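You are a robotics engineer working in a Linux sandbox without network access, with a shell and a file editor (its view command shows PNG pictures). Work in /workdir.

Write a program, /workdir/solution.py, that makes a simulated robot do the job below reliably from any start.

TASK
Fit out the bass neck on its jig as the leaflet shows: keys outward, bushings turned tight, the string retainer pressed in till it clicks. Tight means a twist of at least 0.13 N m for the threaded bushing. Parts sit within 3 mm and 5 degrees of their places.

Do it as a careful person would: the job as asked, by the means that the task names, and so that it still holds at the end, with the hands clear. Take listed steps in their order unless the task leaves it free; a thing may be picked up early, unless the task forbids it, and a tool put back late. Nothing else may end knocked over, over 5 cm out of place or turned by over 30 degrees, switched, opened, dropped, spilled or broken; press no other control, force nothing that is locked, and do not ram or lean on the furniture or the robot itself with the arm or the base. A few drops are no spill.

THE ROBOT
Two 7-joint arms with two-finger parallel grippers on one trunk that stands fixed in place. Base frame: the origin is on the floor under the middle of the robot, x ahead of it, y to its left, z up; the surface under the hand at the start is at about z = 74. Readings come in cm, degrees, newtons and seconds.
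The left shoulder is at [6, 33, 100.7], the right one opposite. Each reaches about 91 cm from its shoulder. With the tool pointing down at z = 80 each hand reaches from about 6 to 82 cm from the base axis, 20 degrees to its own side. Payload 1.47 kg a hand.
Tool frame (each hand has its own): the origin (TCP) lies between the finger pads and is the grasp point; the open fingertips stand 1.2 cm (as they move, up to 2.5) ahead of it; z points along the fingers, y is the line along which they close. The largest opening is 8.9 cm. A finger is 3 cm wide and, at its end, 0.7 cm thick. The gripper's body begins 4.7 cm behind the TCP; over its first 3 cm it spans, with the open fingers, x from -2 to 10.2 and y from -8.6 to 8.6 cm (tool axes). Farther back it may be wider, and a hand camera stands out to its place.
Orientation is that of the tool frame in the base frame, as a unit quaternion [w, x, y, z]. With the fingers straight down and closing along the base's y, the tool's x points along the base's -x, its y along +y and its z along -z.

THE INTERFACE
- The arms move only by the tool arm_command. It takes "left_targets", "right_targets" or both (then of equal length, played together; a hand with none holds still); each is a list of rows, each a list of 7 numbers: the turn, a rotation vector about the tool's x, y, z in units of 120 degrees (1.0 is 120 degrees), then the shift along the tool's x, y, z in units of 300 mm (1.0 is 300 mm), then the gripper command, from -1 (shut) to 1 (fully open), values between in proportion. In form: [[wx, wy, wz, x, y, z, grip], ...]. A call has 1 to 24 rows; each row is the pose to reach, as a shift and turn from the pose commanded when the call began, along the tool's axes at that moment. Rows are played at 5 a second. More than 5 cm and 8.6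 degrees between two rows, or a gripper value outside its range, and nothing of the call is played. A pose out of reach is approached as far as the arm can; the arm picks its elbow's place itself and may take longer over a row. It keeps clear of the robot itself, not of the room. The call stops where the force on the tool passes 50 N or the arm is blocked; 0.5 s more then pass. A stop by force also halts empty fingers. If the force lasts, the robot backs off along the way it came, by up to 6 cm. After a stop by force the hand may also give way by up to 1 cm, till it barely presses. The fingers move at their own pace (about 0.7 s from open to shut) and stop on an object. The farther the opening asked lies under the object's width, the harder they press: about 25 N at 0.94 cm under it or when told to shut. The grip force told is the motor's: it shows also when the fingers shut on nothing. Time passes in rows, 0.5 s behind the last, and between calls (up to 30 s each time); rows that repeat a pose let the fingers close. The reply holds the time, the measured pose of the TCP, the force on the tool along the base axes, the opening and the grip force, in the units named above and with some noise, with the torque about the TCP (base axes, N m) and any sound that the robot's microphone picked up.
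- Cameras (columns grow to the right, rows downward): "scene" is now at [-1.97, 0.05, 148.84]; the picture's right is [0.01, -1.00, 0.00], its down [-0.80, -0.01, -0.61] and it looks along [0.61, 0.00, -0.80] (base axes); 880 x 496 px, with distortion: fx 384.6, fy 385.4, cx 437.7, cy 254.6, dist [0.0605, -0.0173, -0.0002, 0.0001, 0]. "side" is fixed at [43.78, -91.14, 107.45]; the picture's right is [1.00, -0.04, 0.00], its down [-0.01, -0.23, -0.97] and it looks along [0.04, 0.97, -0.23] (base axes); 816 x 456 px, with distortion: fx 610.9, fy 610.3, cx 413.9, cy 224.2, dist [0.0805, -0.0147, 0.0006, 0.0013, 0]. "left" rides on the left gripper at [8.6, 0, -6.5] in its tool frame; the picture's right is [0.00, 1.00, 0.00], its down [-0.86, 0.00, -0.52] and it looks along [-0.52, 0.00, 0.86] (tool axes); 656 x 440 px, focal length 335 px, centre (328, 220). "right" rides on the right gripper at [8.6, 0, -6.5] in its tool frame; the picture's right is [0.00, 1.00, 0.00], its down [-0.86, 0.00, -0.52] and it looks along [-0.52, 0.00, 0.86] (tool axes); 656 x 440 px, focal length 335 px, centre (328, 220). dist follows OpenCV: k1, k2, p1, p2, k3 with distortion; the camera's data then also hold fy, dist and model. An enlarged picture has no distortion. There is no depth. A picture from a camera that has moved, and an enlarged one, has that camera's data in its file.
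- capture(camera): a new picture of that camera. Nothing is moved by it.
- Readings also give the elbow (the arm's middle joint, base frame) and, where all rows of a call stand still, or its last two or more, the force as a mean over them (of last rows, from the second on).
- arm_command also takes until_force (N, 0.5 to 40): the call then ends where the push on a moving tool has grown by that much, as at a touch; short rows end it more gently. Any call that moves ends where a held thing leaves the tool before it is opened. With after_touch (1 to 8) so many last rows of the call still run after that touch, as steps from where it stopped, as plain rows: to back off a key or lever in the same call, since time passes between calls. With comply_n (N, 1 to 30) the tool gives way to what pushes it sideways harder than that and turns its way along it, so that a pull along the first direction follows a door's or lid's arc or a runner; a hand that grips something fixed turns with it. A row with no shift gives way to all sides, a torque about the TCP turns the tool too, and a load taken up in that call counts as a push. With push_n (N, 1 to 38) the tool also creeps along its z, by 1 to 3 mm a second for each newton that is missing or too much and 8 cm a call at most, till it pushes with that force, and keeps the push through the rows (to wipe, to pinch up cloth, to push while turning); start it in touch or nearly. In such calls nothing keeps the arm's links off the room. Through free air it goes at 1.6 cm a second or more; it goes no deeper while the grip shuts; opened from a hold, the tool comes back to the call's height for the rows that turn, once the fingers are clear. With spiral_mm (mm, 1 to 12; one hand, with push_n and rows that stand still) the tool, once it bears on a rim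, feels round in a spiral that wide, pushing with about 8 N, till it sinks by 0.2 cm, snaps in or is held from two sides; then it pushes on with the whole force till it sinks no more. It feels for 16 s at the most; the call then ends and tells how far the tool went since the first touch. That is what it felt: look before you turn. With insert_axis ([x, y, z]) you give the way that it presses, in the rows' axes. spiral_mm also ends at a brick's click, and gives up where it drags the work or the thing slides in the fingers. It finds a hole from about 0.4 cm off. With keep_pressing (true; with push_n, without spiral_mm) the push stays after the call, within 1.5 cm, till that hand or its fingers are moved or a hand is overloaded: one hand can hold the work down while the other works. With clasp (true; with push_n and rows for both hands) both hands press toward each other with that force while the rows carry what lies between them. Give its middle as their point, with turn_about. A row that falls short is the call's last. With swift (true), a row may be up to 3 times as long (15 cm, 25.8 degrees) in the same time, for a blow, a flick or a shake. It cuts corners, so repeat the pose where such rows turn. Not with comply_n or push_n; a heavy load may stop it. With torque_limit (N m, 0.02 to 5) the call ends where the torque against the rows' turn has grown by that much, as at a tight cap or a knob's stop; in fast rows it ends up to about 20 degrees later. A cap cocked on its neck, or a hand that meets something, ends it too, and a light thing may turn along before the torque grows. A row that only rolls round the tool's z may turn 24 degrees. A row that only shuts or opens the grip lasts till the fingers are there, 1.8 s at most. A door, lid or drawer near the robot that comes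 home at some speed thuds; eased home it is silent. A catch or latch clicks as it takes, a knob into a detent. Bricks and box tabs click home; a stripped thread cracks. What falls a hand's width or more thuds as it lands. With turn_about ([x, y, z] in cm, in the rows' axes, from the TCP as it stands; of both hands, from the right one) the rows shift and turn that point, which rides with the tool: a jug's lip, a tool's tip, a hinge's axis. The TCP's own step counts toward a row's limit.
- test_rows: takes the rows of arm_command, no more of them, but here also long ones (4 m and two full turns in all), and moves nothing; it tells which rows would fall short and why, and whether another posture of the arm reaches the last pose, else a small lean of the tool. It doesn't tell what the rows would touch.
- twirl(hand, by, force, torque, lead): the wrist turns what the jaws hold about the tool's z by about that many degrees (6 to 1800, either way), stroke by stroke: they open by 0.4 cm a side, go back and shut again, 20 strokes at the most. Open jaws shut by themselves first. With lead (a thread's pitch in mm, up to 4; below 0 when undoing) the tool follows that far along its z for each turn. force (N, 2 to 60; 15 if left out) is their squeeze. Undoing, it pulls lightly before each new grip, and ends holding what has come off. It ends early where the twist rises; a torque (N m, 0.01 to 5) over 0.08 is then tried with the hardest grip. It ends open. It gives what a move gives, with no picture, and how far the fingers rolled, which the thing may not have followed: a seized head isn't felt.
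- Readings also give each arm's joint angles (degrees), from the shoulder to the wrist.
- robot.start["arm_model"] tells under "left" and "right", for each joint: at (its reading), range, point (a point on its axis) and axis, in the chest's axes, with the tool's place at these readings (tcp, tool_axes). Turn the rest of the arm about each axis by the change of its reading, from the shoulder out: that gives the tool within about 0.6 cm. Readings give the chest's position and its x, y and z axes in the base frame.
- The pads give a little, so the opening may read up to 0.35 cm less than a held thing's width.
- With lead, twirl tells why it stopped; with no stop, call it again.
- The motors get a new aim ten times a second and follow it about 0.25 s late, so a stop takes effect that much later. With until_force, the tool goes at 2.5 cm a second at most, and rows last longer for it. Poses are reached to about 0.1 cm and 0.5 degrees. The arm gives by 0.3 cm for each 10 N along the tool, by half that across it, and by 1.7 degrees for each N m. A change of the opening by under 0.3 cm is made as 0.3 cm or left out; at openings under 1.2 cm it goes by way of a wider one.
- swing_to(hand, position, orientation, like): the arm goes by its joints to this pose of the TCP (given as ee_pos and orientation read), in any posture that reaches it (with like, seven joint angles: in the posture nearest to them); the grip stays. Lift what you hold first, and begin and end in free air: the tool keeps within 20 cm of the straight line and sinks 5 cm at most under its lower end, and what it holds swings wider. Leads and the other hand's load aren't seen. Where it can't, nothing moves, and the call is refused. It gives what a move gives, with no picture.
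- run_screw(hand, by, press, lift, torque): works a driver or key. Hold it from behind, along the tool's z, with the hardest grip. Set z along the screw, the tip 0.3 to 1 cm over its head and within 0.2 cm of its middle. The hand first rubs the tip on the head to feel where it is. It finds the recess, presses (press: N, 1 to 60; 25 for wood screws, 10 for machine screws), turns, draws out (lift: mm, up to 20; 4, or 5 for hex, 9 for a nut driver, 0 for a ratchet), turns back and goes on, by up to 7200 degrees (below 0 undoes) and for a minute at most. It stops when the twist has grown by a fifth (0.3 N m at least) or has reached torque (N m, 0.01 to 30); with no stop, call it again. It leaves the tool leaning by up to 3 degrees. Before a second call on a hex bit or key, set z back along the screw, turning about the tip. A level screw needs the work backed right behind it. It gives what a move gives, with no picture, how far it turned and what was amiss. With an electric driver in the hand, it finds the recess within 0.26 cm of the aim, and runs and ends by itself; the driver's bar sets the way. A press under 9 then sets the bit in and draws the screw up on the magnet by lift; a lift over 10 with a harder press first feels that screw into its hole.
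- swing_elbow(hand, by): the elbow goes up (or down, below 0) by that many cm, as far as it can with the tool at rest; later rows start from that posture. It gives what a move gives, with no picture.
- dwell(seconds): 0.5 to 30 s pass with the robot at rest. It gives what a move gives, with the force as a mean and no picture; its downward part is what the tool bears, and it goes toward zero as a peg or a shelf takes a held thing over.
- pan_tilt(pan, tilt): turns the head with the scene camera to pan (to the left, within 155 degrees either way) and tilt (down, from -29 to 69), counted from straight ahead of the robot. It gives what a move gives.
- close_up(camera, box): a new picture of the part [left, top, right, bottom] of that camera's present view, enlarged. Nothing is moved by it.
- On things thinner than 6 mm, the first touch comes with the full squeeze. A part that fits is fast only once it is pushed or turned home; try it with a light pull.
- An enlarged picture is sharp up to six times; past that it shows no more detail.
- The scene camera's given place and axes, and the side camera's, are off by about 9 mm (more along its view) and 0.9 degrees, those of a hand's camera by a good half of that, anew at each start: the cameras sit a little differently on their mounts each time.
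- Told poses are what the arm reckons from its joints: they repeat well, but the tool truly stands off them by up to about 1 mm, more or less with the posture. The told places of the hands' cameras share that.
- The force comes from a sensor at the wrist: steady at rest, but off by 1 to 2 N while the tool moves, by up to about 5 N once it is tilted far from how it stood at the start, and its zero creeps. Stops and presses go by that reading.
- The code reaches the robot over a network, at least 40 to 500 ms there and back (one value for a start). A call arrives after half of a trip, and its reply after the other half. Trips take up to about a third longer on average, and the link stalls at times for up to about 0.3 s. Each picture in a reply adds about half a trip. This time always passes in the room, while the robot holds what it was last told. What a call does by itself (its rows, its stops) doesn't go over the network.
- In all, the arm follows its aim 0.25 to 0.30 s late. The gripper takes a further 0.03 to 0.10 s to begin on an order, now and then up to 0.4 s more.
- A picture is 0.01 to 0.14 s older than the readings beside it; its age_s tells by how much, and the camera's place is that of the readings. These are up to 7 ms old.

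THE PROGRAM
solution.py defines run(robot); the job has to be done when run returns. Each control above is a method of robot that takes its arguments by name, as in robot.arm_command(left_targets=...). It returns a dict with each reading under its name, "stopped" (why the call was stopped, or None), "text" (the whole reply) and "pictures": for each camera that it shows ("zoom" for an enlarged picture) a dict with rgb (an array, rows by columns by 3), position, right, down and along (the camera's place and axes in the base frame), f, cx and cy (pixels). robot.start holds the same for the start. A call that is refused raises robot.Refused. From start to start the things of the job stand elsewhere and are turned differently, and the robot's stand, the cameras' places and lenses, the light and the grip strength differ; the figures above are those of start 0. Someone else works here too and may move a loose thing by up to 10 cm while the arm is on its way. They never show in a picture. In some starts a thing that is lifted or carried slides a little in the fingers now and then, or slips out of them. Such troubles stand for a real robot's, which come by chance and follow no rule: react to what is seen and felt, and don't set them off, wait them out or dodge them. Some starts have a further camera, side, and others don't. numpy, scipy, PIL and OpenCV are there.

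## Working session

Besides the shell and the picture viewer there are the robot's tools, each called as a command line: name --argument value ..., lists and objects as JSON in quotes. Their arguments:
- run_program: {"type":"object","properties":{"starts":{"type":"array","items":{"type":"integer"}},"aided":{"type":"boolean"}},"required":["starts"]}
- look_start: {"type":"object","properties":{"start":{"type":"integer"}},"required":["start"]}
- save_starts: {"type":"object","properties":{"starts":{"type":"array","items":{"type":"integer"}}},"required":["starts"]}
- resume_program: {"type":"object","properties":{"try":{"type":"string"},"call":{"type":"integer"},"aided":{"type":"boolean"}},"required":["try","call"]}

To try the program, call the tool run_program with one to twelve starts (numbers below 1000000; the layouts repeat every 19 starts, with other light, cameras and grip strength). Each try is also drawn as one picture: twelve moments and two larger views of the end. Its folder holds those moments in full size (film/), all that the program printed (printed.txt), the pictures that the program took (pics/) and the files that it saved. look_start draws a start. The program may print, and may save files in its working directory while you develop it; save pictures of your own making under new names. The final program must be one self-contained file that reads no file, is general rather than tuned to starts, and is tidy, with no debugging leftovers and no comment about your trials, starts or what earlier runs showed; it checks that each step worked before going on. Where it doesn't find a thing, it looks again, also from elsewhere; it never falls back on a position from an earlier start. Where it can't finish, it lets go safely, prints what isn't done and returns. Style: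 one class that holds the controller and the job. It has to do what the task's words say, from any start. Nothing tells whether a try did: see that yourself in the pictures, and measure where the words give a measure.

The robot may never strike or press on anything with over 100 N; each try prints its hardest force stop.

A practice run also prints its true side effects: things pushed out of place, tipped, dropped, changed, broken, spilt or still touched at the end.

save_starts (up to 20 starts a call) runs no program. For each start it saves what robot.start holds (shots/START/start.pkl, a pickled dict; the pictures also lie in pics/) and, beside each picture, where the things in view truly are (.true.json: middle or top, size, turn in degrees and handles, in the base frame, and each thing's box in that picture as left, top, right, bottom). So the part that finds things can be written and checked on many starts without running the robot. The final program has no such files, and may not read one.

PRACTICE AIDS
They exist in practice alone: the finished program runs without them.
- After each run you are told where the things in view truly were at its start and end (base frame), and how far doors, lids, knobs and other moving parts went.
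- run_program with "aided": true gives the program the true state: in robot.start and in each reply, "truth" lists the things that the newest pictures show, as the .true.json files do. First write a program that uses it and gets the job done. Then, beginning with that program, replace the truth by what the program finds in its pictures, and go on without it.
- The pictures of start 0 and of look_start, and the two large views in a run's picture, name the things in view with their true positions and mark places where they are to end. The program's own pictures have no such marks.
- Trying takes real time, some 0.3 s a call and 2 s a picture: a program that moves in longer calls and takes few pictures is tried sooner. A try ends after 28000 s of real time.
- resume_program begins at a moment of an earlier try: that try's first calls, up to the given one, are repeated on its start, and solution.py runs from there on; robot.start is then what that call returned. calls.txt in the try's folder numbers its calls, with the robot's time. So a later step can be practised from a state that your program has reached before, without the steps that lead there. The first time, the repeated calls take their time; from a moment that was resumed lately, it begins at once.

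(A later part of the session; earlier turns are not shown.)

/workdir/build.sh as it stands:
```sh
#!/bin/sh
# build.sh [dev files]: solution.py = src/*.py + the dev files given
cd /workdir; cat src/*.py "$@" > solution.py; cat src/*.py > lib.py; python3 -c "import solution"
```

```bash
cd /workdir && cat src/d_motion.py src/e_finding.py
```

```text
# ------------------------------------------------------------------------- controller and job

class NeckFitter:
    """Drives both arms and does the job. A step that cannot be finished raises RuntimeError."""

    def __init__(self, robot):
        self.robot = robot
        self.state = dict(robot.start)
        self.aim = {hand: self.tool(hand) for hand in HANDS}
        self.opening = {hand: 8.88 for hand in HANDS}
        self.mount = {hand: CAMERA_MOUNT for hand in HANDS}
        self.jig = {}
        self.things = []
        self.surveyed = False
        self.last_held = pose()
        self.ruled_out = []
        self.tried = []
        self.held = {}
        self.fitted = {}
        self.sounds = []

    # ------------------------------------------------------------------------- readings

    def call(self, control, **arguments):
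        try:
            reply = getattr(self.robot, control)(**arguments)
        except self.robot.Refused as refusal:
            raise RuntimeError(f"{control} was refused: {refusal}") from refusal
        self.state.update(reply)
        if reply.get("heard"):
            self.sounds.append(reply["heard"])
        return reply

    def tool(self, hand):
        w, x, y, z = self.state[hand + "_orientation"]
        return step([*self.state[hand + "_ee_pos"], *Rotation.from_quat([x, y, z, w]).as_rotvec(degrees=True)])

    def width(self, hand):
        return self.state[hand + "_width"]

    def force(self, hand):
        return np.array(self.state[hand + "_contact_force"])

    # ----------------------------------------------------------------------- kinematics

    def forward(self, hand, joints):
        """The tool's pose at these joint angles, and a point and the axis of each joint."""
        model = self.robot.start["arm_model"][hand]
        frame = np.eye(4)
        frame[:3] = np.c_[np.transpose(self.state["chest axes"]), self.state["chest position"]]
        points, axes = [], []
        for point, axis, turn in zip(model["point"], np.array(model["axis"]), joints - model["at"]):
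            points.append(apply(frame, point))
            axes.append(frame[:3, :3] @ axis)
            joint = step([0, 0, 0, *axis / norm(axis) * turn])
            frame = frame @ moved(joint, *(point - apply(joint, point)))
        tool = np.eye(4)
        tool[:3] = np.c_[np.transpose(model["tool_axes"]), model["tcp"]]
        return frame @ tool, np.array(points), np.array(axes)

    def posture(self, hand, target):
        """The elbow-up joint angles for a tool pose, or None where it is out of reach."""
        wrist, camera = apply(target, [(0, 0, -25), (9, 0, -7)])
        x, y, z = wrist - SHOULDER[hand]
        if norm([x, y, z]) > 76 or min(norm((each - SHOULDER[OTHER[hand]])[:2]) for each in (wrist, camera)) < KEEP_OFF:
            return None
        bearing = -SIDE[hand] * np.degrees(np.arctan2(y, x))
        bend = np.interp(np.hypot(x, y), [15, 70], [160, 50])
        roll = wrap(SIDE[hand] * yaw_of(target) + bearing + 180)
        joints = np.array([bearing, 100 - 0.75 * bend, 0, bend, 0, 60, roll])
        for _ in range(40):
            tool, points, axes = self.forward(hand, joints)
            miss = between(tool, target)
            miss = np.r_[tool[:3, :3] @ miss[:3], 20 * tool[:3, :3] @ np.radians(miss[3:])]
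            if norm(miss) < 0.05:
                joints[6] = wrap(joints[6])
                limits = np.array(self.robot.start["arm_model"][hand]["range"])
                inside = (joints > limits[:, 0] + 8).all() and (joints < limits[:, 1] - 6).all()
                return joints if inside and joints[3] > 36 else None
            jacobian = np.r_[np.cross(axes, tool[:3, 3] - points).T, 20 * axes.T]
            jacobian[:, 2] = 0
            change = np.degrees(jacobian.T @ np.linalg.solve(jacobian @ jacobian.T + 0.5 * np.eye(6), miss))
            joints += change * min(1, 20 / np.abs(change).max())
        return None

    # --------------------------------------------------------------------------- motion

    def send(self, hand, poses, **options):
        """Play tool poses as rows, and keep track of the pose that the arm is now told to hold."""
        grip = float(np.clip(self.opening[hand] / 4.44 - 1, -1, 1))
        rows = [between(self.aim[hand], target) for target in poses]
        rows = [[*map(float, row[3:] / 120), *map(float, row[:3] / 30), grip] for row in rows]
        reply = self.call("arm_command", **{hand + "_targets": rows}, **options)
        reached = poses[-1]
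        if reply["stopped"]:
            legs = zip([self.aim[hand], *poses], poses)
            reached = min((a @ step(share * between(a, b)) for a, b in legs for share in np.linspace(0, 1, 21)),
                          key=lambda each: norm(between(each, self.tool(hand)) * [1, 1, 1, 0.1, 0.1, 0.1]))
        miss = between(reached, self.tool(hand))
        astray = norm(miss[:3]) > 0.15 or norm(miss[3:]) > 1
        self.aim[hand] = reached @ step(miss * (1 if astray else 0.25))
        return reply

    def move(self, hand, *targets, pace=4.0, **options):
        """Go along straight lines through the targets, pace cm to a row. False if stopped."""
        poses, start = [], self.aim[hand]
        for target in targets:
            change = between(start, target)
            count = int(np.ceil(max(norm(change[:3]) / pace, norm(change[3:]) / 8, 1e-3)))
            poses += [start @ step(change * (i + 1) / count) for i in range(count)]
            start = target
        poses.append(poses[-1])
        for first in range(0, len(poses), 24):
            if self.send(hand, poses[first:first + 24], **options)["stopped"]:
                return False
        return True

    def grip(self, hand, opening):
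        self.opening[hand] = opening
        self.send(hand, [self.aim[hand]] * 2)
        return self.width(hand)

    def swing(self, hand, target):
        """Take the empty hand to a pose in free air, in the elbow-up posture."""
        joints = self.posture(hand, target)
        if joints is None:
            raise RuntimeError(f"the {hand} hand cannot reach {target[:3, 3].round()}")
        x, y, z, w = Rotation.from_matrix(target[:3, :3]).as_quat()
        self.call("swing_to", hand=hand, position=target[:3, 3].tolist(),
                  orientation=[float(v) for v in (w, x, y, z)], like=joints.tolist())
        self.aim[hand] = self.tool(hand)

    def rise(self, hand):
        """Draw the hand straight up into free air."""
        if self.aim[hand][2, 3] < TABLE + FREE_AIR - 1.5:
            self.move(hand, at_height(self.aim[hand], TABLE + FREE_AIR))

    def travel(self, hand, target):
        """Take the empty hand to a pose by way of free air, with the other hand out of its way."""
        self.park(OTHER[hand])
        self.rise(hand)
        low = target[2, 3] < TABLE + FREE_AIR - 1.5
        self.swing(hand, at_height(target, TABLE + FREE_AIR) if low else target)
        if low and not self.move(hand, target):
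            raise RuntimeError(f"the {hand} hand met something on its way down")

    def park(self, hand):
        rest = downward(32, 45 * SIDE[hand], TABLE + 28, 120 * SIDE[hand])
        if norm(between(self.tool(hand), rest)[:3]) > 1:
            self.rise(hand)
            self.swing(hand, rest)

    # -------------------------------------------------------------------------- pictures

    def look(self, hand, point=None, span=None):
        """A picture from a hand camera, enlarged round a point so that it is span cm high."""
        if point is None:
            picture = self.call("capture", camera=hand)["pictures"][hand]
        else:
            x, y, depth = apply(inv(self.tool(hand) @ self.mount[hand]), point)
            half = np.array([328, 220]) * np.clip(335 * span / depth / 440, 1 / 6, 1)
            middle = np.clip([328 + 335 * x / depth, 220 + 335 * y / depth], half, [656, 440] - half)
            box = [int(round(v)) for v in (*middle - half, *middle + half)]
            picture = self.call("close_up", camera=hand, box=box)["pictures"]["zoom"]
        axes = Rotation.from_matrix(np.c_[picture["right"], picture["down"], picture["along"]]).as_matrix()
        tool = self.tool(hand)
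        tool[:3, :3] = axes @ CAMERA_MOUNT[:3, :3].T
        return SimpleNamespace(
            hand=hand, tool=tool, camera=tool @ self.mount[hand], rgb=picture["rgb"], f=picture["f"],
            centre=np.array([picture["cx"], picture["cy"]]) - 0.5,
            soft=cv2.GaussianBlur(np.sqrt(picture["rgb"].astype(np.float32)), (0, 0), 0.9),
            fingers=[box_planes(*box) for box in hand_boxes(self.width(hand))[:-1]])

    def look_from(self, hand, options, point=None, span=None):
        """A picture from the first of the tool poses that the hand reaches with its elbow in free air."""
        for target in options:
            joints = self.posture(hand, target)
            if joints is not None and joints[1] > -55 and joints[3] < 160:
                with suppress(RuntimeError):
                    self.travel(hand, target)
                    return self.look(hand, point, span)
        raise RuntimeError(f"the {hand} hand cannot look from {options[0][:3, 3].round()}")

    def look_down(self, hand, point, span=None):
        """A picture from above: enlarged round the point, or a wide one with the fingers to one side."""
        height, aside = (24, 0) if span else (36, 5)
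        options = [pose(*point, yaw * SIDE[hand] + 90, roll=180 + oblique) @ pose(0, 0, -height, roll=tilt)
                   @ pose(y=aside) @ inv(CAMERA_MOUNT)
                   for oblique, tilt in ((0, 0), (0, 15), (20, 0), (-20, 0)) for yaw in (180, 135, 90, 45, 0)]
        return self.look_from(hand, options, point if span else None, span)

    def look_at(self, hand, point, yaw, height, span, aside=0.0):
        """An enlarged picture of a point, with the fingers pointing down from a height above it."""
        options = [downward(*point, yaw + turn) @ pose(pitch=lean) @ pose(0.6 * height - 4.7, aside, -height)
                   for turns in ((0, 40, -40, 80, -80), (120, -120, 180)) for lean in (0, 15, -15, 30) for turn in turns]
        return self.look_from(hand, options, point, span)

    # --------------------------------------------------------------------------- finding

    def find_jig(self):
        """Find the jig, then calibrate each hand's camera on the end of it that lies nearer."""
        for x, y in ((58, 17), (44, 17), (72, 17), (58, -5), (58, 35)):
            view = self.look_down("left", (x, y, TABLE))
            found = match([view], "jig", pose(z=TABLE), (x - 18, y - 25), (x + 18, y + 25), range(-111, -68, 3), 1)
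            if found and found[0][1] > 0.6:
                break
        else:
            raise RuntimeError("the jig was not found")
        jig = refine([view], "jig", found[0][0])[0]
        for hand, along in (("left", 0), ("right", CRADLE)):
            point, side = apply(jig, [along, 0, PLATE_TOP]), SIDE[hand]
            views = [self.look_at(hand, point, yaw * side, height, 13, aside * side)
                     for yaw, height, aside in ((200, 18, 8), (200, 13, -8), (110, 13, 0), (20, 13, 8), (20, 20, -8))]
            self.mount[hand], jig, support = calibrate(views, jig, along)
            if support < 0.5:
                raise RuntimeError(f"the {hand} camera could not be calibrated")
            self.jig[hand] = jig
        self.things = [SimpleNamespace(kind="jig", pose=self.jig["left"], fixed=True)]
        return self.things[0]

    def on_jig(self, along, across):
        return apply(self.jig["left"], [along, across, 0])

    def missing(self, kind):
        return LOOSE[kind].count - sum(thing.kind == kind for thing in self.things)

    def survey(self):
        """Find every loose thing afresh, looking from further places while any is missing."""
        rounds = ([("left", -12, -9), ("left", -3, 11), ("left", 13, -9), ("right", 37, -9), ("right", 33, 11)],
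                  [("right", 44, 0), ("right", 24, -4), ("left", 2, -14), ("left", -20, 4), ("left", 14, 8)])
        corners = apply(self.jig["left"], WORK_AREA)[:, :2]
        low, high = corners.min(axis=0), corners.max(axis=0)
        views = []
        for places in rounds:
            views += [self.look_down(hand, self.on_jig(along, across)) for hand, along, across in places]
            self.things = [thing for thing in self.things if thing.fixed]
            for kind in filter(self.missing, LOOSE):
                self.spot(kind, candidates(views, kind, low, high, 25))
            if not any(map(self.missing, GRASPS)):
                break
        for kind in filter(self.missing, GRASPS):
            self.search(kind, candidates(views, kind, low, high, 10, fallen=True))
        self.surveyed = True

    def is_new(self, kind, frame, rivals):
        """Whether a place is neither known to be wrong nor taken by a thing of the rival kinds."""
        return not (any(covers(thing, frame[:3, 3], 0.3) for thing in self.things if thing.kind in rivals)
                    or any(kind == other and apart(frame, place) < 1.5 for other, place in self.ruled_out))

    def spot(self, kind, found):
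        """Add the missing things of a kind that plainly lie on the table."""
        for frame, score in found:
            if self.missing(kind) and score > LOOSE[kind].least and self.is_new(kind, frame, ["jig", *GRASPS]):
                self.things.append(SimpleNamespace(kind=kind, pose=frame, fixed=False))

    def search(self, kind, found):
        """Look closely at the likeliest places of a missing thing that has fallen over or onto others."""
        found = sorted(found, key=lambda each: apart(each[0], self.last_held) / 100 - each[1])
        fresh = (frame for frame, _ in found if self.missing(kind) and self.is_new(kind, frame, [kind]))
        for _, frame in zip(range(5), fresh):
            thing = SimpleNamespace(kind=kind, pose=frame, fixed=False)
            with suppress(RuntimeError):
                self.inspect("left" if frame[1, 3] > -5 else "right", thing)
                if self.is_new(kind, thing.pose, [kind]):
                    self.things.append(thing)

    def screens(self, *left_out):
        """The known things that may hide an edge, for the fitting functions."""
        return [(thing.pose, SHAPES[thing.kind].planes, 0.08) for thing in self.things
                if not any(thing is each for each in left_out)]

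    def inspect(self, hand, thing):
        """Look closely at a thing from several sides and correct its pose, however it lies."""
        kind, place, others = thing.kind, thing.pose[:2, 3], self.screens(thing)
        point, span = moved(thing.pose, z=0.5)[:3, 3], LOOSE[kind].span + 3
        views = [self.look_down(hand, point, span), self.look_at(hand, point, 90 * SIDE[hand], 13, span)]
        starts = [thing.pose, *(frame for frame, _ in candidates(views[:1], kind, place - 2, place + 2, 1))]
        frame, support = best_fit(views, kind, starts, ON_TABLE, 0.3, others)
        if support < 0.65:
            views.append(self.look_at(hand, point, 200 * SIDE[hand], 13, span))
            frame, support = refine(views, kind, frame, ON_TABLE, 0.3, others)
            frame, support = max((frame, support + 0.05), fit_anyhow(views, kind, place, others), key=lambda fit: fit[1])
        if support < 0.5:
            self.ruled_out.append((kind, thing.pose))
            raise RuntimeError(f"the {kind} is not where it was seen")
        thing.pose = frame

    def nearest(self, kind, goal):
        """The loose thing of a kind that is the least way off a goal."""
        if not self.surveyed:
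            self.survey()
        loose = [thing for thing in self.things if thing.kind == kind and not thing.fixed]
        if not loose:
            raise RuntimeError(f"no {kind} was found")
        return min(loose, key=lambda each: apart(each.pose, goal) - 100 * (not on_table(each))
                   + (kind == "head") * abs(wrap(yaw_of(each.pose) - yaw_of(goal))) / 10)
```

```bash
cd /workdir && cat src/f_handling.py
```

```text
    # -------------------------------------------------------------------------- planning

    def obstacles(self, *left_out):
        """Points on all known things, and on a fence round the work area that stands for the rest."""
        (left, near, _), (right, far, _) = WORK_AREA
        rails = [np.linspace(a, b, 60) for z in (3, 6, 9) for a, b in (
            ((left - 5, near, z), (left - 5, far, z)), ((right + 5, near, z), (right + 5, far, z)),
            ((left, far + z / 2, z), (right, far + z / 2, z)))]
        return np.vstack([apply(self.jig["left"], np.vstack(rails)),
                          *(points_of(thing) for thing in self.things if not any(thing is each for each in left_out))])

    def wrist_roll(self, hand, tool):
        """The last joint's angle at a pose; None unless the hand also reaches the free air above it."""
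        for target in (at_height(tool, TABLE + FREE_AIR), tool):
            joints = self.posture(hand, target)
            if joints is None or abs(joints[6]) > 150:
                return None
        return joints[6]

    def choose_grasp(self, hands, thing, uses, goals=(), frame=None):
        """The best grasp with which a hand can take the thing and bring it to one of the goals, if any.

        The thing lies at the frame if one is given. The grasp names its hand and its goal; it is
        None where there is no way. Grasps that have been tried in vain count for less.
        """
        frame = thing.pose if frame is None else frame
        obstacles = self.obstacles(thing)
        floor = TABLE + max(0, frame[2, 3] - settled(thing.kind, frame)[2, 3])
        options = [(grasp.cost + slant(frame @ grasp.hold), grasp) for grasp in GRASPS[thing.kind] if grasp.use in uses]
        best, least = None, np.inf
        for cost, grasp in sorted(options, key=lambda option: option[0]):
            if cost >= least:
                break
            tool = frame @ grasp.hold
            ends = [goal for goal in goals or [frame] if slant(goal @ grasp.hold) < np.inf]
            room = clearance(tool, grasp.opening, obstacles, floor) if ends else 0
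            if room < 0.08:
                continue
            if "move" in uses:
                ends = [goal for goal in ends if clearance(goal @ grasp.hold, grasp.opening, obstacles, TABLE) > 0.08]
            for rank, hand in enumerate(hands):
                extra = rank / 2 + 4 * max(0, 0.6 - room) + sum(
                    hand == other and norm(between(tool, each) * [0.3, 0.3, 0.3, 0.04, 0.04, 0.04]) < 1
                    for other, each in self.tried) * 1.5
                first = self.wrist_roll(hand, tool) if ends and cost + extra < least else None
                for goal in [] if first is None else ends:
                    last = self.wrist_roll(hand, goal @ grasp.hold)
                    total = np.inf if last is None else cost + extra + abs(last - first) / 150 + abs(last) / 500
                    if total < least:
                        best, least = SimpleNamespace(**vars(grasp), hand=hand, goal=goal), total
        return best

    def free_places(self, thing):
        """Groups of poses on the open bench where the thing could rest; the best first."""
        obstacles = KDTree(np.r_[self.obstacles(thing), seated_heads(self.jig["left"])][:, :2])
        if thing.kind == "neck":
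            places = [self.jig["left"] @ pose(along, across) for across in (13, 15, -13, 17) for along in (0, 4, 8, -4)]
            return [[place] for place in places
                    if obstacles.query(apply(place, SHAPES["neck"].points)[:, :2])[0].min() > 0.6]
        places = [self.on_jig(along, across)[:2] for along in range(0, 30, 2) for across in (-15, -13, -11, -9, 9, 11)]
        needed = 7 if thing.kind == "head" else 4.5
        places.sort(key=lambda place: abs(place[1] - 2) / 30 + place[0] / 60 - min(obstacles.query(place)[0], needed))
        spins = [pose(yaw=spin) for spin in range(0, 360, LOOSE[thing.kind].symmetry)]
        restings = [max((resting @ spin for spin in spins), key=lambda each: each[2, :3] @ thing.pose[2, :3])
                    for resting in LOOSE[thing.kind].restings]
        restings.append(settled(thing.kind, moved(thing.pose, *-thing.pose[:3, 3])))
        return [[pose(*place, 0, turn) @ resting for turn in range(0, 360, 45)]
                for resting in restings for place in places[:6:2]]

    def direct_grasp(self, thing, goals, frame=None):
        """A grasp to fit the thing at one of the goals or, where it is overturned, to hand it over."""
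        frame = thing.pose if frame is None else frame
        if tilt_of(frame) > 45:
            return self.choose_grasp(["right"], thing, ["give"], frame=frame)
        return self.choose_grasp(HANDS if thing.kind == "neck" else ["left"], thing, ["fit"], goals, frame)

    def moving_grasp(self, thing, goals):
        """A grasp to set the thing down in the open, where a direct grasp can follow."""
        for group in self.free_places(thing):
            places = [place for place in group if self.direct_grasp(thing, goals, place)]
            grasp = places and self.choose_grasp(HANDS, thing, ["fit", "give", "move"], places)
            if grasp:
                grasp.use = "move"
                return grasp
        raise RuntimeError(f"neither hand can get at the {thing.kind}")

    # -------------------------------------------------------------------------- handling

    def take(self, thing, plan):
        """Look at a thing, grip it as the plan then says and lift it clear. Returns the grasp."""
        self.inspect(plan().hand, thing)
        grasp, others = plan(), self.screens(thing)
        hand, tool = grasp.hand, thing.pose @ grasp.hold
        self.tried.append((hand, tool))
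        self.opening[hand] = grasp.opening
        self.travel(hand, moved(tool, z=4))
        view = self.look(hand, apply(tool, [0, 0, 2]), LOOSE[thing.kind].span)
        thing.pose, support = refine([view], thing.kind, thing.pose, (0.3, 0.3, 0, 0, 0, 3), 0.25, others)
        if support < 0.45:
            raise RuntimeError(f"the {thing.kind} has moved")
        if not self.move(hand, thing.pose @ grasp.hold, until_force=5):
            raise RuntimeError(f"the fingers met something over the {thing.kind}")
        self.grip(hand, 0)
        shift = way_out(points_of(thing), self.obstacles(thing)) if on_table(thing) else np.zeros(2)
        origin = [moved(thing.pose, *shift)] if on_table(thing) else []
        self.held[hand] = SimpleNamespace(thing=thing, width=grasp.width, pose=inv(grasp.hold), origin=origin)
        self.check_hold(hand)
        start = self.aim[hand]
        sideways = [moved(start, z=0.15), moved(start, *shift, 0.15)] if shift.any() else []
        self.move(hand, *sideways, moved(start, *shift, 1.2), pace=1)
        self.check_hold(hand)
        self.tried.pop()
        return grasp

    def check_hold(self, hand):
        held = self.held[hand]
        held.thing.pose = self.last_held = self.tool(hand) @ held.pose
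        if not -0.3 < self.width(hand) - held.width < 0.25:
            raise RuntimeError(f"the {held.thing.kind} is not properly in the fingers")

    def sight_held(self, hand):
        """Measure how the held thing sits in the fingers. Returns the view."""
        self.check_hold(hand)
        held = self.held[hand]
        kind = held.thing.kind
        view = self.look(hand, apply(self.tool(hand), [1, 0, 2.5]), LOOSE[kind].span)
        pads = view.tool @ pose(z=2)
        frame, support = refine([view], kind, view.tool @ held.pose, (0.1, 0.1, 0, 0, 0, 2), 0.15, axes=pads)
        slides = [(0, 0)] if support > 0.7 else product((0, -0.7, 0.7), (0, 0.5, 1, 1.5))
        fits = [refine([view], kind, view.tool @ moved(held.pose, x, 0, z), (0.4, 0.1, 0.4, 2, 8, 8), 0.4, axes=pads)
                for x, z in slides]
        frame, support = max([(frame, support + 0.08), *fits], key=lambda fit: fit[1])
        if support < 0.5:
            raise RuntimeError(f"the {kind} has slipped in the fingers")
        held.pose, held.thing.pose = inv(view.tool) @ frame, frame
        return view

    def carry(self, hand, goal):
        """Bring the held thing to a pose, just high enough to clear what lies on the way."""
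        held, start = self.held[hand], self.aim[hand]
        target = goal @ inv(held.pose)
        joints, now = self.posture(hand, target), self.state[hand + "_joint angles"]
        if joints is None:
            raise RuntimeError(f"the {hand} hand cannot bring the {held.thing.kind} to its place")
        turn = SIDE[hand] * (joints[6] - now[6] - joints[0] + now[0])
        turn += wrap(yaw_of(target) - yaw_of(start) - turn)
        shift, lean = target[:3, 3] - start[:3, 3], between(start, pose(yaw=-turn) @ target)[3:]
        count = int(np.ceil(max(norm(shift) / 2.5, (abs(turn) + norm(lean)) / 7, 1)))
        path = []
        for share in np.arange(count + 1) / count:
            frame = pose(yaw=share * turn) @ start @ step([0, 0, 0, *share * lean])
            path.append(moved(frame, *(start[:3, 3] + share * shift - frame[:3, 3])))
        load = np.r_[apply(held.pose, SHAPES[held.thing.kind].points), box_corners(hand_boxes(held.width))]
        obstacles = self.obstacles(held.thing)
        margin = 2.8 if held.thing.kind == "neck" else 0.8
        lifts = [headroom(apply(frame, load), obstacles, margin) for frame in path]
        lifts = [max(lift - 1.5 * max(0, abs(i - k) - 1) for k, lift in enumerate(lifts)) for i in range(len(path))]
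        arrived = self.move(hand, *(moved(frame, z=lift) for frame, lift in zip(path, lifts)), target, pace=3)
        self.check_hold(hand)
        if not arrived:
            raise RuntimeError(f"the {held.thing.kind} met something on its way")

    def lower(self, hand, goal, start, force=4):
        """Lower the held thing from a height over its goal till it touches. Returns its height then."""
        held = self.held[hand]
        target = goal @ inv(held.pose)
        self.move(hand, moved(target, z=start), pace=1.5)
        self.move(hand, moved(target, z=-0.4), pace=0.25, until_force=force)
        self.check_hold(hand)
        return held.thing.pose[2, 3] - goal[2, 3]

    def release(self, hand, spare=1.0):
        """Open the fingers a little. Returns the thing."""
        held = self.held.pop(hand)
        held.thing.pose = self.tool(hand) @ held.pose
        self.grip(hand, self.width(hand) + spare)
        return held.thing

    def put_down(self, hand, place):
        self.carry(hand, moved(place, z=1.8))
        self.lower(hand, place, 1.5)
        self.release(hand).pose = place
        self.rise(hand)

    def insert(self, hand, goal, rim, entered, force=4, base=None):
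        """Put the held thing into its seat, trying round about while it lands on the rim.

        Rim and entered are the thing's heights over the seat when it lies on the rim and when it is
        surely in. The seat's pose is corrected by the sight of the base that bears it, and returned.
        """
        for offset in [(0, 0), (0, 0), *circle(0.05, count=6), *circle(0.1, count=8)]:
            view, seat = self.sight_held(hand), goal
            if base:
                seen, _ = refine([view], base.kind, base.pose, (0.1, 0.1, 0, 0, 0, 0.2), 0.15, self.screens(base))
                seat = seen @ inv(base.pose) @ goal
            height = self.lower(hand, moved(seat, *offset), rim + 0.3, force)
            if height < entered:
                return seat
            self.move(hand, moved(self.aim[hand], z=max(0.5, rim + 0.7 - height)), pace=1)
        raise RuntimeError(f"the {self.held[hand].thing.kind} did not go in")

    def press(self, point, force):
        """Press on a point with the shut left fingertips. Returns how far over the point they stay."""
        tool = downward(*point, 180) @ pose(z=-tip_ahead(0))
        if apart(self.aim["left"], tool) > 3:
            self.travel("left", at_height(tool, TABLE + FREE_AIR))
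        self.move("left", at_height(self.aim["left"], max(self.aim["left"][2, 3], tool[2, 3] + 2.5)))
        self.grip("left", 0)
        self.move("left", moved(tool, z=2.5), moved(tool, z=1.0))
        self.send("left", [moved(tool, z=z) for z in np.linspace(1.0, -0.2 - GIVE * force, 24)], until_force=force)
        height = self.tool("left")[2, 3] - tool[2, 3]
        self.move("left", moved(tool, z=3))
        return height

    def move_into_the_open(self, thing, goals=()):
        grasp = self.take(thing, partial(self.moving_grasp, thing, goals))
        self.put_down(grasp.hand, grasp.goal)

    def fetch(self, thing, goals):
        """Get a loose thing into a hand that can bring it to one of the goals. Returns the hand and that goal."""
        for _ in range(4):
            grasp = self.take(thing, lambda: self.direct_grasp(thing, goals) or self.moving_grasp(thing, goals))
            if grasp.use == "fit":
                return grasp.hand, grasp.goal
            if grasp.use == "give":
                self.hand_over()
                hold = inv(self.held["left"].pose)
                return "left", min(goals, key=lambda goal: abs(wrap(yaw_of(goal @ hold) - 175)))
            self.put_down(grasp.hand, grasp.goal)
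        raise RuntimeError(f"neither hand can get at the {thing.kind}")

    def hand_over(self):
        """Pass an overturned thing from the right hand to the left hand, which takes it by its top."""
        held = self.held["right"]
        thing, turn = held.thing, angle(-held.pose[:3, 2], [0, 0, 1])
        place = np.clip(self.jig["left"][0, 3] - 10, 45, 56), 0, TABLE + np.interp(turn, [90, 180], [9, 20])
        giving = downward(*place, 90) @ pose(pitch=-turn / 2) @ pose(*-held.pose[:3, 3])
        self.carry("right", giving @ held.pose)
        facing = giving @ pose(0, 0, 0, 180, -turn)
        grasp = min((each for each in GRASPS[thing.kind] if each.use == "fit"),
                    key=lambda each: norm(between(facing, thing.pose @ each.hold)[3:]))
        self.grip("left", grasp.width + 1.8)
        self.swing("left", thing.pose @ grasp.hold @ pose(0, 3, -7))
        views = [self.look("left", thing.pose[:3, 3], LOOSE[thing.kind].span)]
        self.move("left", thing.pose @ grasp.hold @ pose(z=-2.5))
        views.append(self.look("left", thing.pose[:3, 3], LOOSE[thing.kind].span))
        self.check_hold("right")
        fingers = [(self.tool("right"), [box_planes(*box) for box in hand_boxes(held.width)], 0.08)]
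        starts = [thing.pose, *(moved(thing.pose, *giving[:3, 2] * slide) for slide in (0.3, 0.6))]
        frame, support = best_fit(views, thing.kind, starts, (0.3, 0.3, 0.3, 4, 4, 4), 0.4, fingers)
        if support < 0.5 or not self.move("left", frame @ grasp.hold, until_force=4):
            raise RuntimeError(f"the {thing.kind} could not be handed over")
        self.grip("left", 0)
        self.held["left"] = SimpleNamespace(thing=thing, width=grasp.width, pose=inv(grasp.hold), origin=[])
        self.check_hold("left")
        self.release("right", 2)
        self.move("right", self.aim["right"] @ pose(z=-6))
        self.park("right")
        self.sight_held("left")

    def let_go(self):
        """Put down whatever the hands still hold, and raise them."""
        if len(self.held) == 2:
            self.release("left", 2)
            self.move("left", self.aim["left"] @ pose(z=-6))
        for hand, held in list(self.held.items()):
            held.width = self.width(hand)
            if held.width > 0.2:
                with suppress(RuntimeError):
                    self.park(OTHER[hand])
                    for place in held.origin + sum(self.free_places(held.thing), []):
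                        tool = place @ inv(held.pose)
                        if slant(tool) < np.inf and self.wrist_roll(hand, tool) is not None:
                            self.put_down(hand, place)
                            break
            if hand in self.held:
                self.release(hand)
        for hand in HANDS:
            self.rise(hand)
```

```bash
cd /workdir && cat src/g_job.py dev/log.py lg
```

```text
    # --------------------------------------------------------------------------- the job

    def fit_head(self, post):
        """Put a machine head into a pocket, its key pointing away from the jig's middle line."""
        jig = self.fitted["jig"]
        goal = jig.pose @ head_seat(*post)
        head = self.nearest("head", goal @ pose(y=-3))
        space = KDTree(apply(goal, SHAPES["head"].points)[:, :2])
        for thing in self.things:
            movable = thing.kind in GRASPS and not (thing.fixed or thing is head or thing.kind == "neck")
            if movable and space.query(points_of(thing)[:, :2])[0].min() < 1:
                self.move_into_the_open(thing)
        self.fetch(head, [goal])
        self.carry("left", moved(goal, z=1.4))
        self.insert("left", goal, PLATE_TOP - POCKET_FLOOR, 0.3, base=jig)
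        self.release("left").pose = goal
        return head

    def check_seated(self, *names):
        """Look at fitted things from two sides. One that is out of its seat counts as loose again."""
        things = [self.fitted[name] for name in names]
        point = np.mean([thing.pose[:3, 3] for thing in things], axis=0) + [0, 0, 1]
        span = LOOSE[things[0].kind].span + 6
        views = [self.look_at("left", point, yaw, 16, span) for yaw in (90, 200)]
        for name, thing in zip(names, things):
            frame, support = refine(views, thing.kind, thing.pose, (0.3, 0.3, 0.3, 5, 5, 5), 0.3, self.screens(thing))
            if support < 0.4 or norm(frame[:3, 3] - thing.pose[:3, 3]) > 0.35 or tilt_of(frame) > 5:
                self.fitted.pop(name).fixed = False
        if not all(name in self.fitted for name in names):
            raise RuntimeError(f"a {things[0].kind} is out of its seat")

    def fit_neck(self):
        """Lower the neck over the posts, with its heel in the cradle."""
        seat = pose(z=NECK_SEAT)
        goals = [self.jig["left"] @ seat]
        neck = self.nearest("neck", goals[0])
        if not on_table(neck):
            self.move_into_the_open(neck, goals)
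        self.check_seated(*(f"head {number}" for number in range(1, 5)))
        hand, _ = self.fetch(neck, goals)
        goal = self.jig[hand] @ seat
        self.sight_held(hand)
        if abs(wrap(yaw_of(neck.pose) - yaw_of(goal))) > 25:
            pivot = apply(goal, [NECK_BALANCE, -5, 6.5])
            for frame in (neck.pose, goal):
                self.held[hand].origin = []
                self.carry(hand, moved(frame, *pivot - apply(frame, [NECK_BALANCE, 0, 0])))
        self.carry(hand, moved(goal, z=6.5))
        self.insert(hand, goal, 4.2, 0.35)
        self.release(hand).pose = goals[0]
        self.rise(hand)
        if self.press(apply(neck.pose, [0, 0, HEADSTOCK_TOP]), 10) > 0.15:
            raise RuntimeError("the neck is not down on the machine heads")
        return neck

    def start_bushing(self, number):
        """Slide a bushing down a post, as far as its thread."""
        head = self.fitted[f"head {number}"]
        seat = head.pose @ pose(z=BODY_TOP + HEADSTOCK_TOP - BARREL)
        bushing = self.nearest("bushing", seat)
        _, goal = self.fetch(bushing, [seat @ pose(yaw=turn) for turn in range(0, 360, 60)])
        rim = POST_TOP - BODY_TOP - HEADSTOCK_TOP + BARREL
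        self.carry("left", moved(goal, z=rim + 0.9))
        goal = self.insert("left", goal, rim, 1.0, 8, head)
        self.release("left").pose = at_height(goal, bushing.pose[2, 3])
        return bushing

    def tighten_bushing(self, number):
        """Turn a bushing till the twist rises, and see that it is down on the headstock."""
        bushing = self.fitted[f"bushing {number}"]
        tool = downward(*bushing.pose[:3, 3], yaw_of(self.aim["left"])) @ pose(z=-1.03 - tip_ahead(1.7))
        if norm(self.aim["left"][:3, 3] - tool[:3, 3]) > 1:
            self.opening["left"] = 2.7
            tool = downward(*tool[:3, 3], 150 + wrap(yaw_of(bushing.pose), 60))
            self.travel("left", moved(tool, z=3))
        self.move("left", tool, until_force=5)
        for _ in range(5):
            stop = self.call("twirl", hand="left", by=1800, force=15, torque=TWIST, lead=0.9)["stopped"]
            if stop:
                break
        self.aim["left"], self.opening["left"] = self.tool("left"), self.width("left")
        seat = pose(*bushing.pose[:2, 3], TABLE + NECK_SEAT + HEADSTOCK_TOP - BARREL, yaw_of(self.aim["left"]) + 30)
        view = self.look("left", seat[:3, 3], 6)
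        bushing.pose, support = best_fit([view], "bushing", [seat, moved(seat, z=0.4)], (0.05, 0.05, 0.5, 0, 0, 10),
                                         0.3, self.screens(bushing))
        if "twist" not in str(stop) or support < 0.5 or bushing.pose[2, 3] > seat[2, 3] + 0.2:
            raise RuntimeError("the bushing did not turn down tight")
        return bushing

    def fit_nut(self):
        """Put the nut into its slot and press it down."""
        neck = self.fitted["neck"]
        nut = self.nearest("nut", neck.pose)
        _, goal = self.fetch(nut, [neck.pose @ pose(NUT_SLOT, 0, SLOT_FLOOR, turn) for turn in (0, 180)])
        self.carry("left", moved(goal, z=1.6))
        goal = self.insert("left", goal, FRETBOARD_TOP - SLOT_FLOOR, 0.35, base=neck)
        self.release("left").pose = goal
        if abs(self.press(apply(goal, [0, 0, 1.2]), 10)) > 0.25:
            raise RuntimeError("the nut is not down in its slot")
        return nut

    def fit_retainer(self):
        """Start the retainer's pin in the small hole and press it till it clicks."""
        neck = self.fitted["neck"]
        retainer = self.nearest("retainer", neck.pose)
        _, goal = self.fetch(retainer, [neck.pose @ pose(RETAINER_HOLE, 0, HEADSTOCK_TOP + 0.7, turn) for turn in ROUND])
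        self.carry("left", moved(goal, z=1.7))
        self.sounds.clear()
        goal = self.insert("left", goal, 0.9, 0.45, 10, neck)
        self.release("left", 0.6).pose = goal
        for force in (30, 36, 40):
            height = self.press(apply(goal, [0, 0, 0.4]), force)
            if self.sounds and abs(height) < 0.3:
                return retainer
        raise RuntimeError("the retainer did not click")

    def steps(self):
        """The job's steps by name, in the leaflet's order. Each returns the thing that it has dealt with."""
        steps = {"jig": self.find_jig}
        for number, post in enumerate(POSTS, 1):
            steps[f"head {number}"] = partial(self.fit_head, post)
        steps["neck"] = self.fit_neck
        for number in range(1, 5):
            steps[f"bushing {number}"] = partial(self.start_bushing, number)
            steps[f"tightening {number}"] = partial(self.tighten_bushing, number)
        return {**steps, "nut": self.fit_nut, "retainer": self.fit_retainer}

    def work(self):
        """Do the first step that is not done; after trouble, let go, look round afresh and try again."""
        steps, troubles = self.steps(), Counter()
        while (left := [name for name in steps if name not in self.fitted]) and troubles[left[0]] < 10:
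            try:
                self.fitted[left[0]] = steps[left[0]]()
                self.fitted[left[0]].fixed = True
            except RuntimeError as trouble:
                print(f"{left[0]}: {trouble}")
                troubles[left[0]] += 1
                self.surveyed = False
                with suppress(RuntimeError):
                    self.let_go()
        for hand in HANDS:
            with suppress(RuntimeError):
                self.park(hand)
        print("Not done: " + ", ".join(left) if left else "The neck is fitted out.")


def run(robot):
    NeckFitter(robot).work()


# ---- dev hooks
import pickle, time, os, traceback
np.set_printoptions(precision=2, suppress=True, linewidth=200)
DEV = SimpleNamespace(n=0, pic=0, f=None, truth={})
_call, _refine, _look = NeckFitter.call, refine, NeckFitter.look
def call(self, control, **a):
    DEV.f = self; DEV.n += 1
    r = _call(self, control, **a)
    for t in r.get('truth', []): DEV.truth[(t['name'], tuple(t['centre']))] = t
    if control in ('capture', 'close_up'): return r
    h = a.get('hand') or ('left' if 'left_targets' in a else 'right')
    T = self.tool(h)
    o = {k: v for k, v in a.items() if k not in ('left_targets', 'right_targets', 'hand', 'position', 'orientation', 'like')}
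    import sys
    who = '<'.join(sys._getframe(i).f_code.co_name for i in (2, 3, 4) if sys._getframe(i - 1).f_code.co_name != 'run' and sys._getframe(i).f_code.co_name not in ('send','w')) if True else ''
    print('#%d %.0fs %s %s %s n=%d' % (DEV.n, r['time'], who, control[:5], h[0], len(a.get(h + '_targets', []))), o or '', T[:3, 3], 'yaw %.1f tilt %.1f w %.2f' % (yaw_of(T), angle(T[:3, 2], [0, 0, -1]), r[h + '_width']), 'F', r[h + '_contact_force'],
          'q', np.round(r[h + '_joint angles']).astype(int).tolist(), 'M', r[h + '_wrist_torque'], (r['stopped'] or '').replace('the force on the tool changed by as much as was asked','TOUCH').split('; the commanded pose')[0])
    extra = [l for l in r['text'].split('\n') if not l.startswith(('time', 'left_', 'right_', 'chest', 'head pan', 'truth')) and len(l) < 500 and l.strip() and l.strip() != str(r['stopped']).strip()]
    ks = [k for k in r if not k.startswith(('left_', 'right_', 'left joints', 'right joints', 'stopped in', 'stops so far')) and k not in ('time', 'stopped', 'text', 'pictures', 'truth', 'chest position', 'chest axes', 'head pan, tilt')]
    if ks: print('    ', {k: r[k] for k in ks})
    return r
def look(self, hand, point=None, span=None):
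    v = _look(self, hand, point, span); DEV.pic += 1; v.n = DEV.n
    d = dict(vars(v)); del d['soft']; pickle.dump(d, open('v%03d.pkl' % DEV.n, 'wb'))
    return v
def refine(views, kind, frame, spread=ON_TABLE, reach=0.3, others=(), axes=None):
    T, s = _refine(views, kind, frame, spread, reach, others, axes)
    import sys
    if sys._getframe(1).f_code.co_name in ('<genexpr>', '<listcomp>'): return T, s
    d = between(frame, T) if axes is None else np.r_[(inv(axes) @ T)[:3, 3] - (inv(axes) @ frame)[:3, 3], axes[:3, :3].T @ frame[:3, :3] @ between(frame, T)[3:]]
    print('   fit', sys._getframe(1).f_code.co_name, kind, [v.n for v in views], 'sup %.2f' % s, T[:3, 3], 'yaw %.1f' % yaw_of(T), 'd', d)
    pickle.dump(dict(kind=kind, frame=frame, T=T, spread=spread, reach=reach, others=others, axes=axes, views=[v.n for v in views]), open('f%03d_%s_%d.pkl' % (DEV.n, kind, len([f for f in os.listdir('.') if f.startswith('f%03d_' % DEV.n)])), 'wb'))
    return T, s
NeckFitter.call, NeckFitter.look = call, look
_best = best_fit
def best_fit(views, kind, starts, spread, reach, others):
    T, s = _best(views, kind, starts, spread, reach, others)
    import sys
    print('   best', sys._getframe(1).f_code.co_name, kind, [v.n for v in views], 'sup %.2f' % s, T[:3, 3], 'yaw %.1f tilt %.0f' % (yaw_of(T), tilt_of(T)))
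    pickle.dump(dict(kind=kind, frame=starts[0], T=T, spread=spread, reach=reach, others=others, axes=None, views=[v.n for v in views]), open('f%03d_%s_%d.pkl' % (DEV.n, kind, len([f for f in os.listdir('.') if f.startswith('f%03d_' % DEV.n)])), 'wb'))
    return T, s
_take, _sight = NeckFitter.take, NeckFitter.sight_held
def take(self, thing, plan):
    def p():
        t = time.time(); g = plan(); T = thing.pose @ g.hold
        print('   plan', thing.kind, g.use, g.hand, 'w %.1f o %.1f' % (g.width, g.opening), 'lean %.0f roll %.0f' % (angle(T[:3, 2], [0, 0, -1]), np.degrees(np.arcsin(T[2, 1]))), 'to', g.goal[:3, 3], 'tilt %.0f' % tilt_of(g.goal), '%.1fs' % (time.time() - t)); return g
    return _take(self, thing, p)
def sight_held(self, hand):
    before = self.held[hand].pose; v = _sight(self, hand); after = self.held[hand].pose; d = after[:3, 3] - before[:3, 3]; r = before[:3, :3] @ between(before, after)[3:]
    if norm(d) > .2 or norm(r) > 2: print('   SLID', d, r)
    return v
NeckFitter.take, NeckFitter.sight_held = take, sight_held
def dump(f):
    pickle.dump(dict(mount=f.mount, jig=f.jig, things=f.things, held=f.held, opening=f.opening, fitted=f.fitted, surveyed=f.surveyed, last_held=f.last_held), open('state%03d.pkl' % DEV.n, 'wb'))
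def wrapm(name):
    fn = getattr(NeckFitter, name, None)
    if fn is None: return
    def w(self, *a, **k):
        dump(self); print('==', name, a, 'call', DEV.n)
        out = fn(self, *a, **k)
        if name == 'survey': print('   things', [(t.kind, t.pose[:2, 3].round(1).tolist(), round(yaw_of(t.pose))) for t in self.things if not t.fixed])
        if name == 'find_jig': print('   jig', [(J[:2, 3], round(float(yaw_of(J)), 2), between(CAMERA_MOUNT, self.mount[h])) for h, J in self.jig.items()])
        return out
    setattr(NeckFitter, name, w)
for _n in ('find_jig', 'survey', 'fit_head', 'fit_neck', 'start_bushing', 'tighten_bushing', 'fit_nut', 'fit_retainer'): wrapm(_n)
def wrapr(name):
    fn = getattr(NeckFitter, name)
    def w(self, *a, **k):
        out = fn(self, *a, **k); print('   ->', name, np.round(out, 3)); return out
    setattr(NeckFitter, name, w)
for _n in ('press', 'lower'): wrapr(_n)
_run = run
def run(robot):
    import sys, io
    real = sys.stdout; sys.stdout = open('log.txt', 'w', buffering=1); t = time.time()
    try: (globals().get('dev_run') or _run)(robot)
    except Exception: traceback.print_exc(file=sys.stdout)
    finally: sys.stdout.close(); sys.stdout = real
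    L = open('log.txt').read().split('\n')
    print('real %.0fs' % (time.time() - t), '|'.join(l[:90] for l in L if l and not l.startswith(('#', '  ', '==', 'Traceb')))[-400:])
def restore(robot, path):
    f = NeckFitter(robot); s = pickle.load(open(path, 'rb')); vars(f).update(s); DEV.n = int(path[-7:-4]); return f
#!/bin/sh
# lg RUN[:start] [from-pattern] : compact log
R=$(echo $1 | cut -d: -f1); S=$(echo $1: | cut -d: -f2); [ -z "$S" ] && S='*'
cat /workdir/runs/$(printf %03d $R)_start$S/log.txt | sed -n "/${2:-.}/,\$p" | grep -v "swing<travel\|swing<park\|<rise\|genexpr\|move<travel" | sed 's/ arm_c//; s/ q \[.*\] M \[[^]]*\]//; s/stopped in row \([0-9]*\) ([a-z]* hand): /r\1 /; s/until_force/uf/; s/  */ /g; s/-0\. /0 /g; s/ 0\. / 0 /g' | cut -c1-${3:-200}
```

```bash
cd /workdir && ./build.sh dev/log.py && echo ok
```

```text
ok
```

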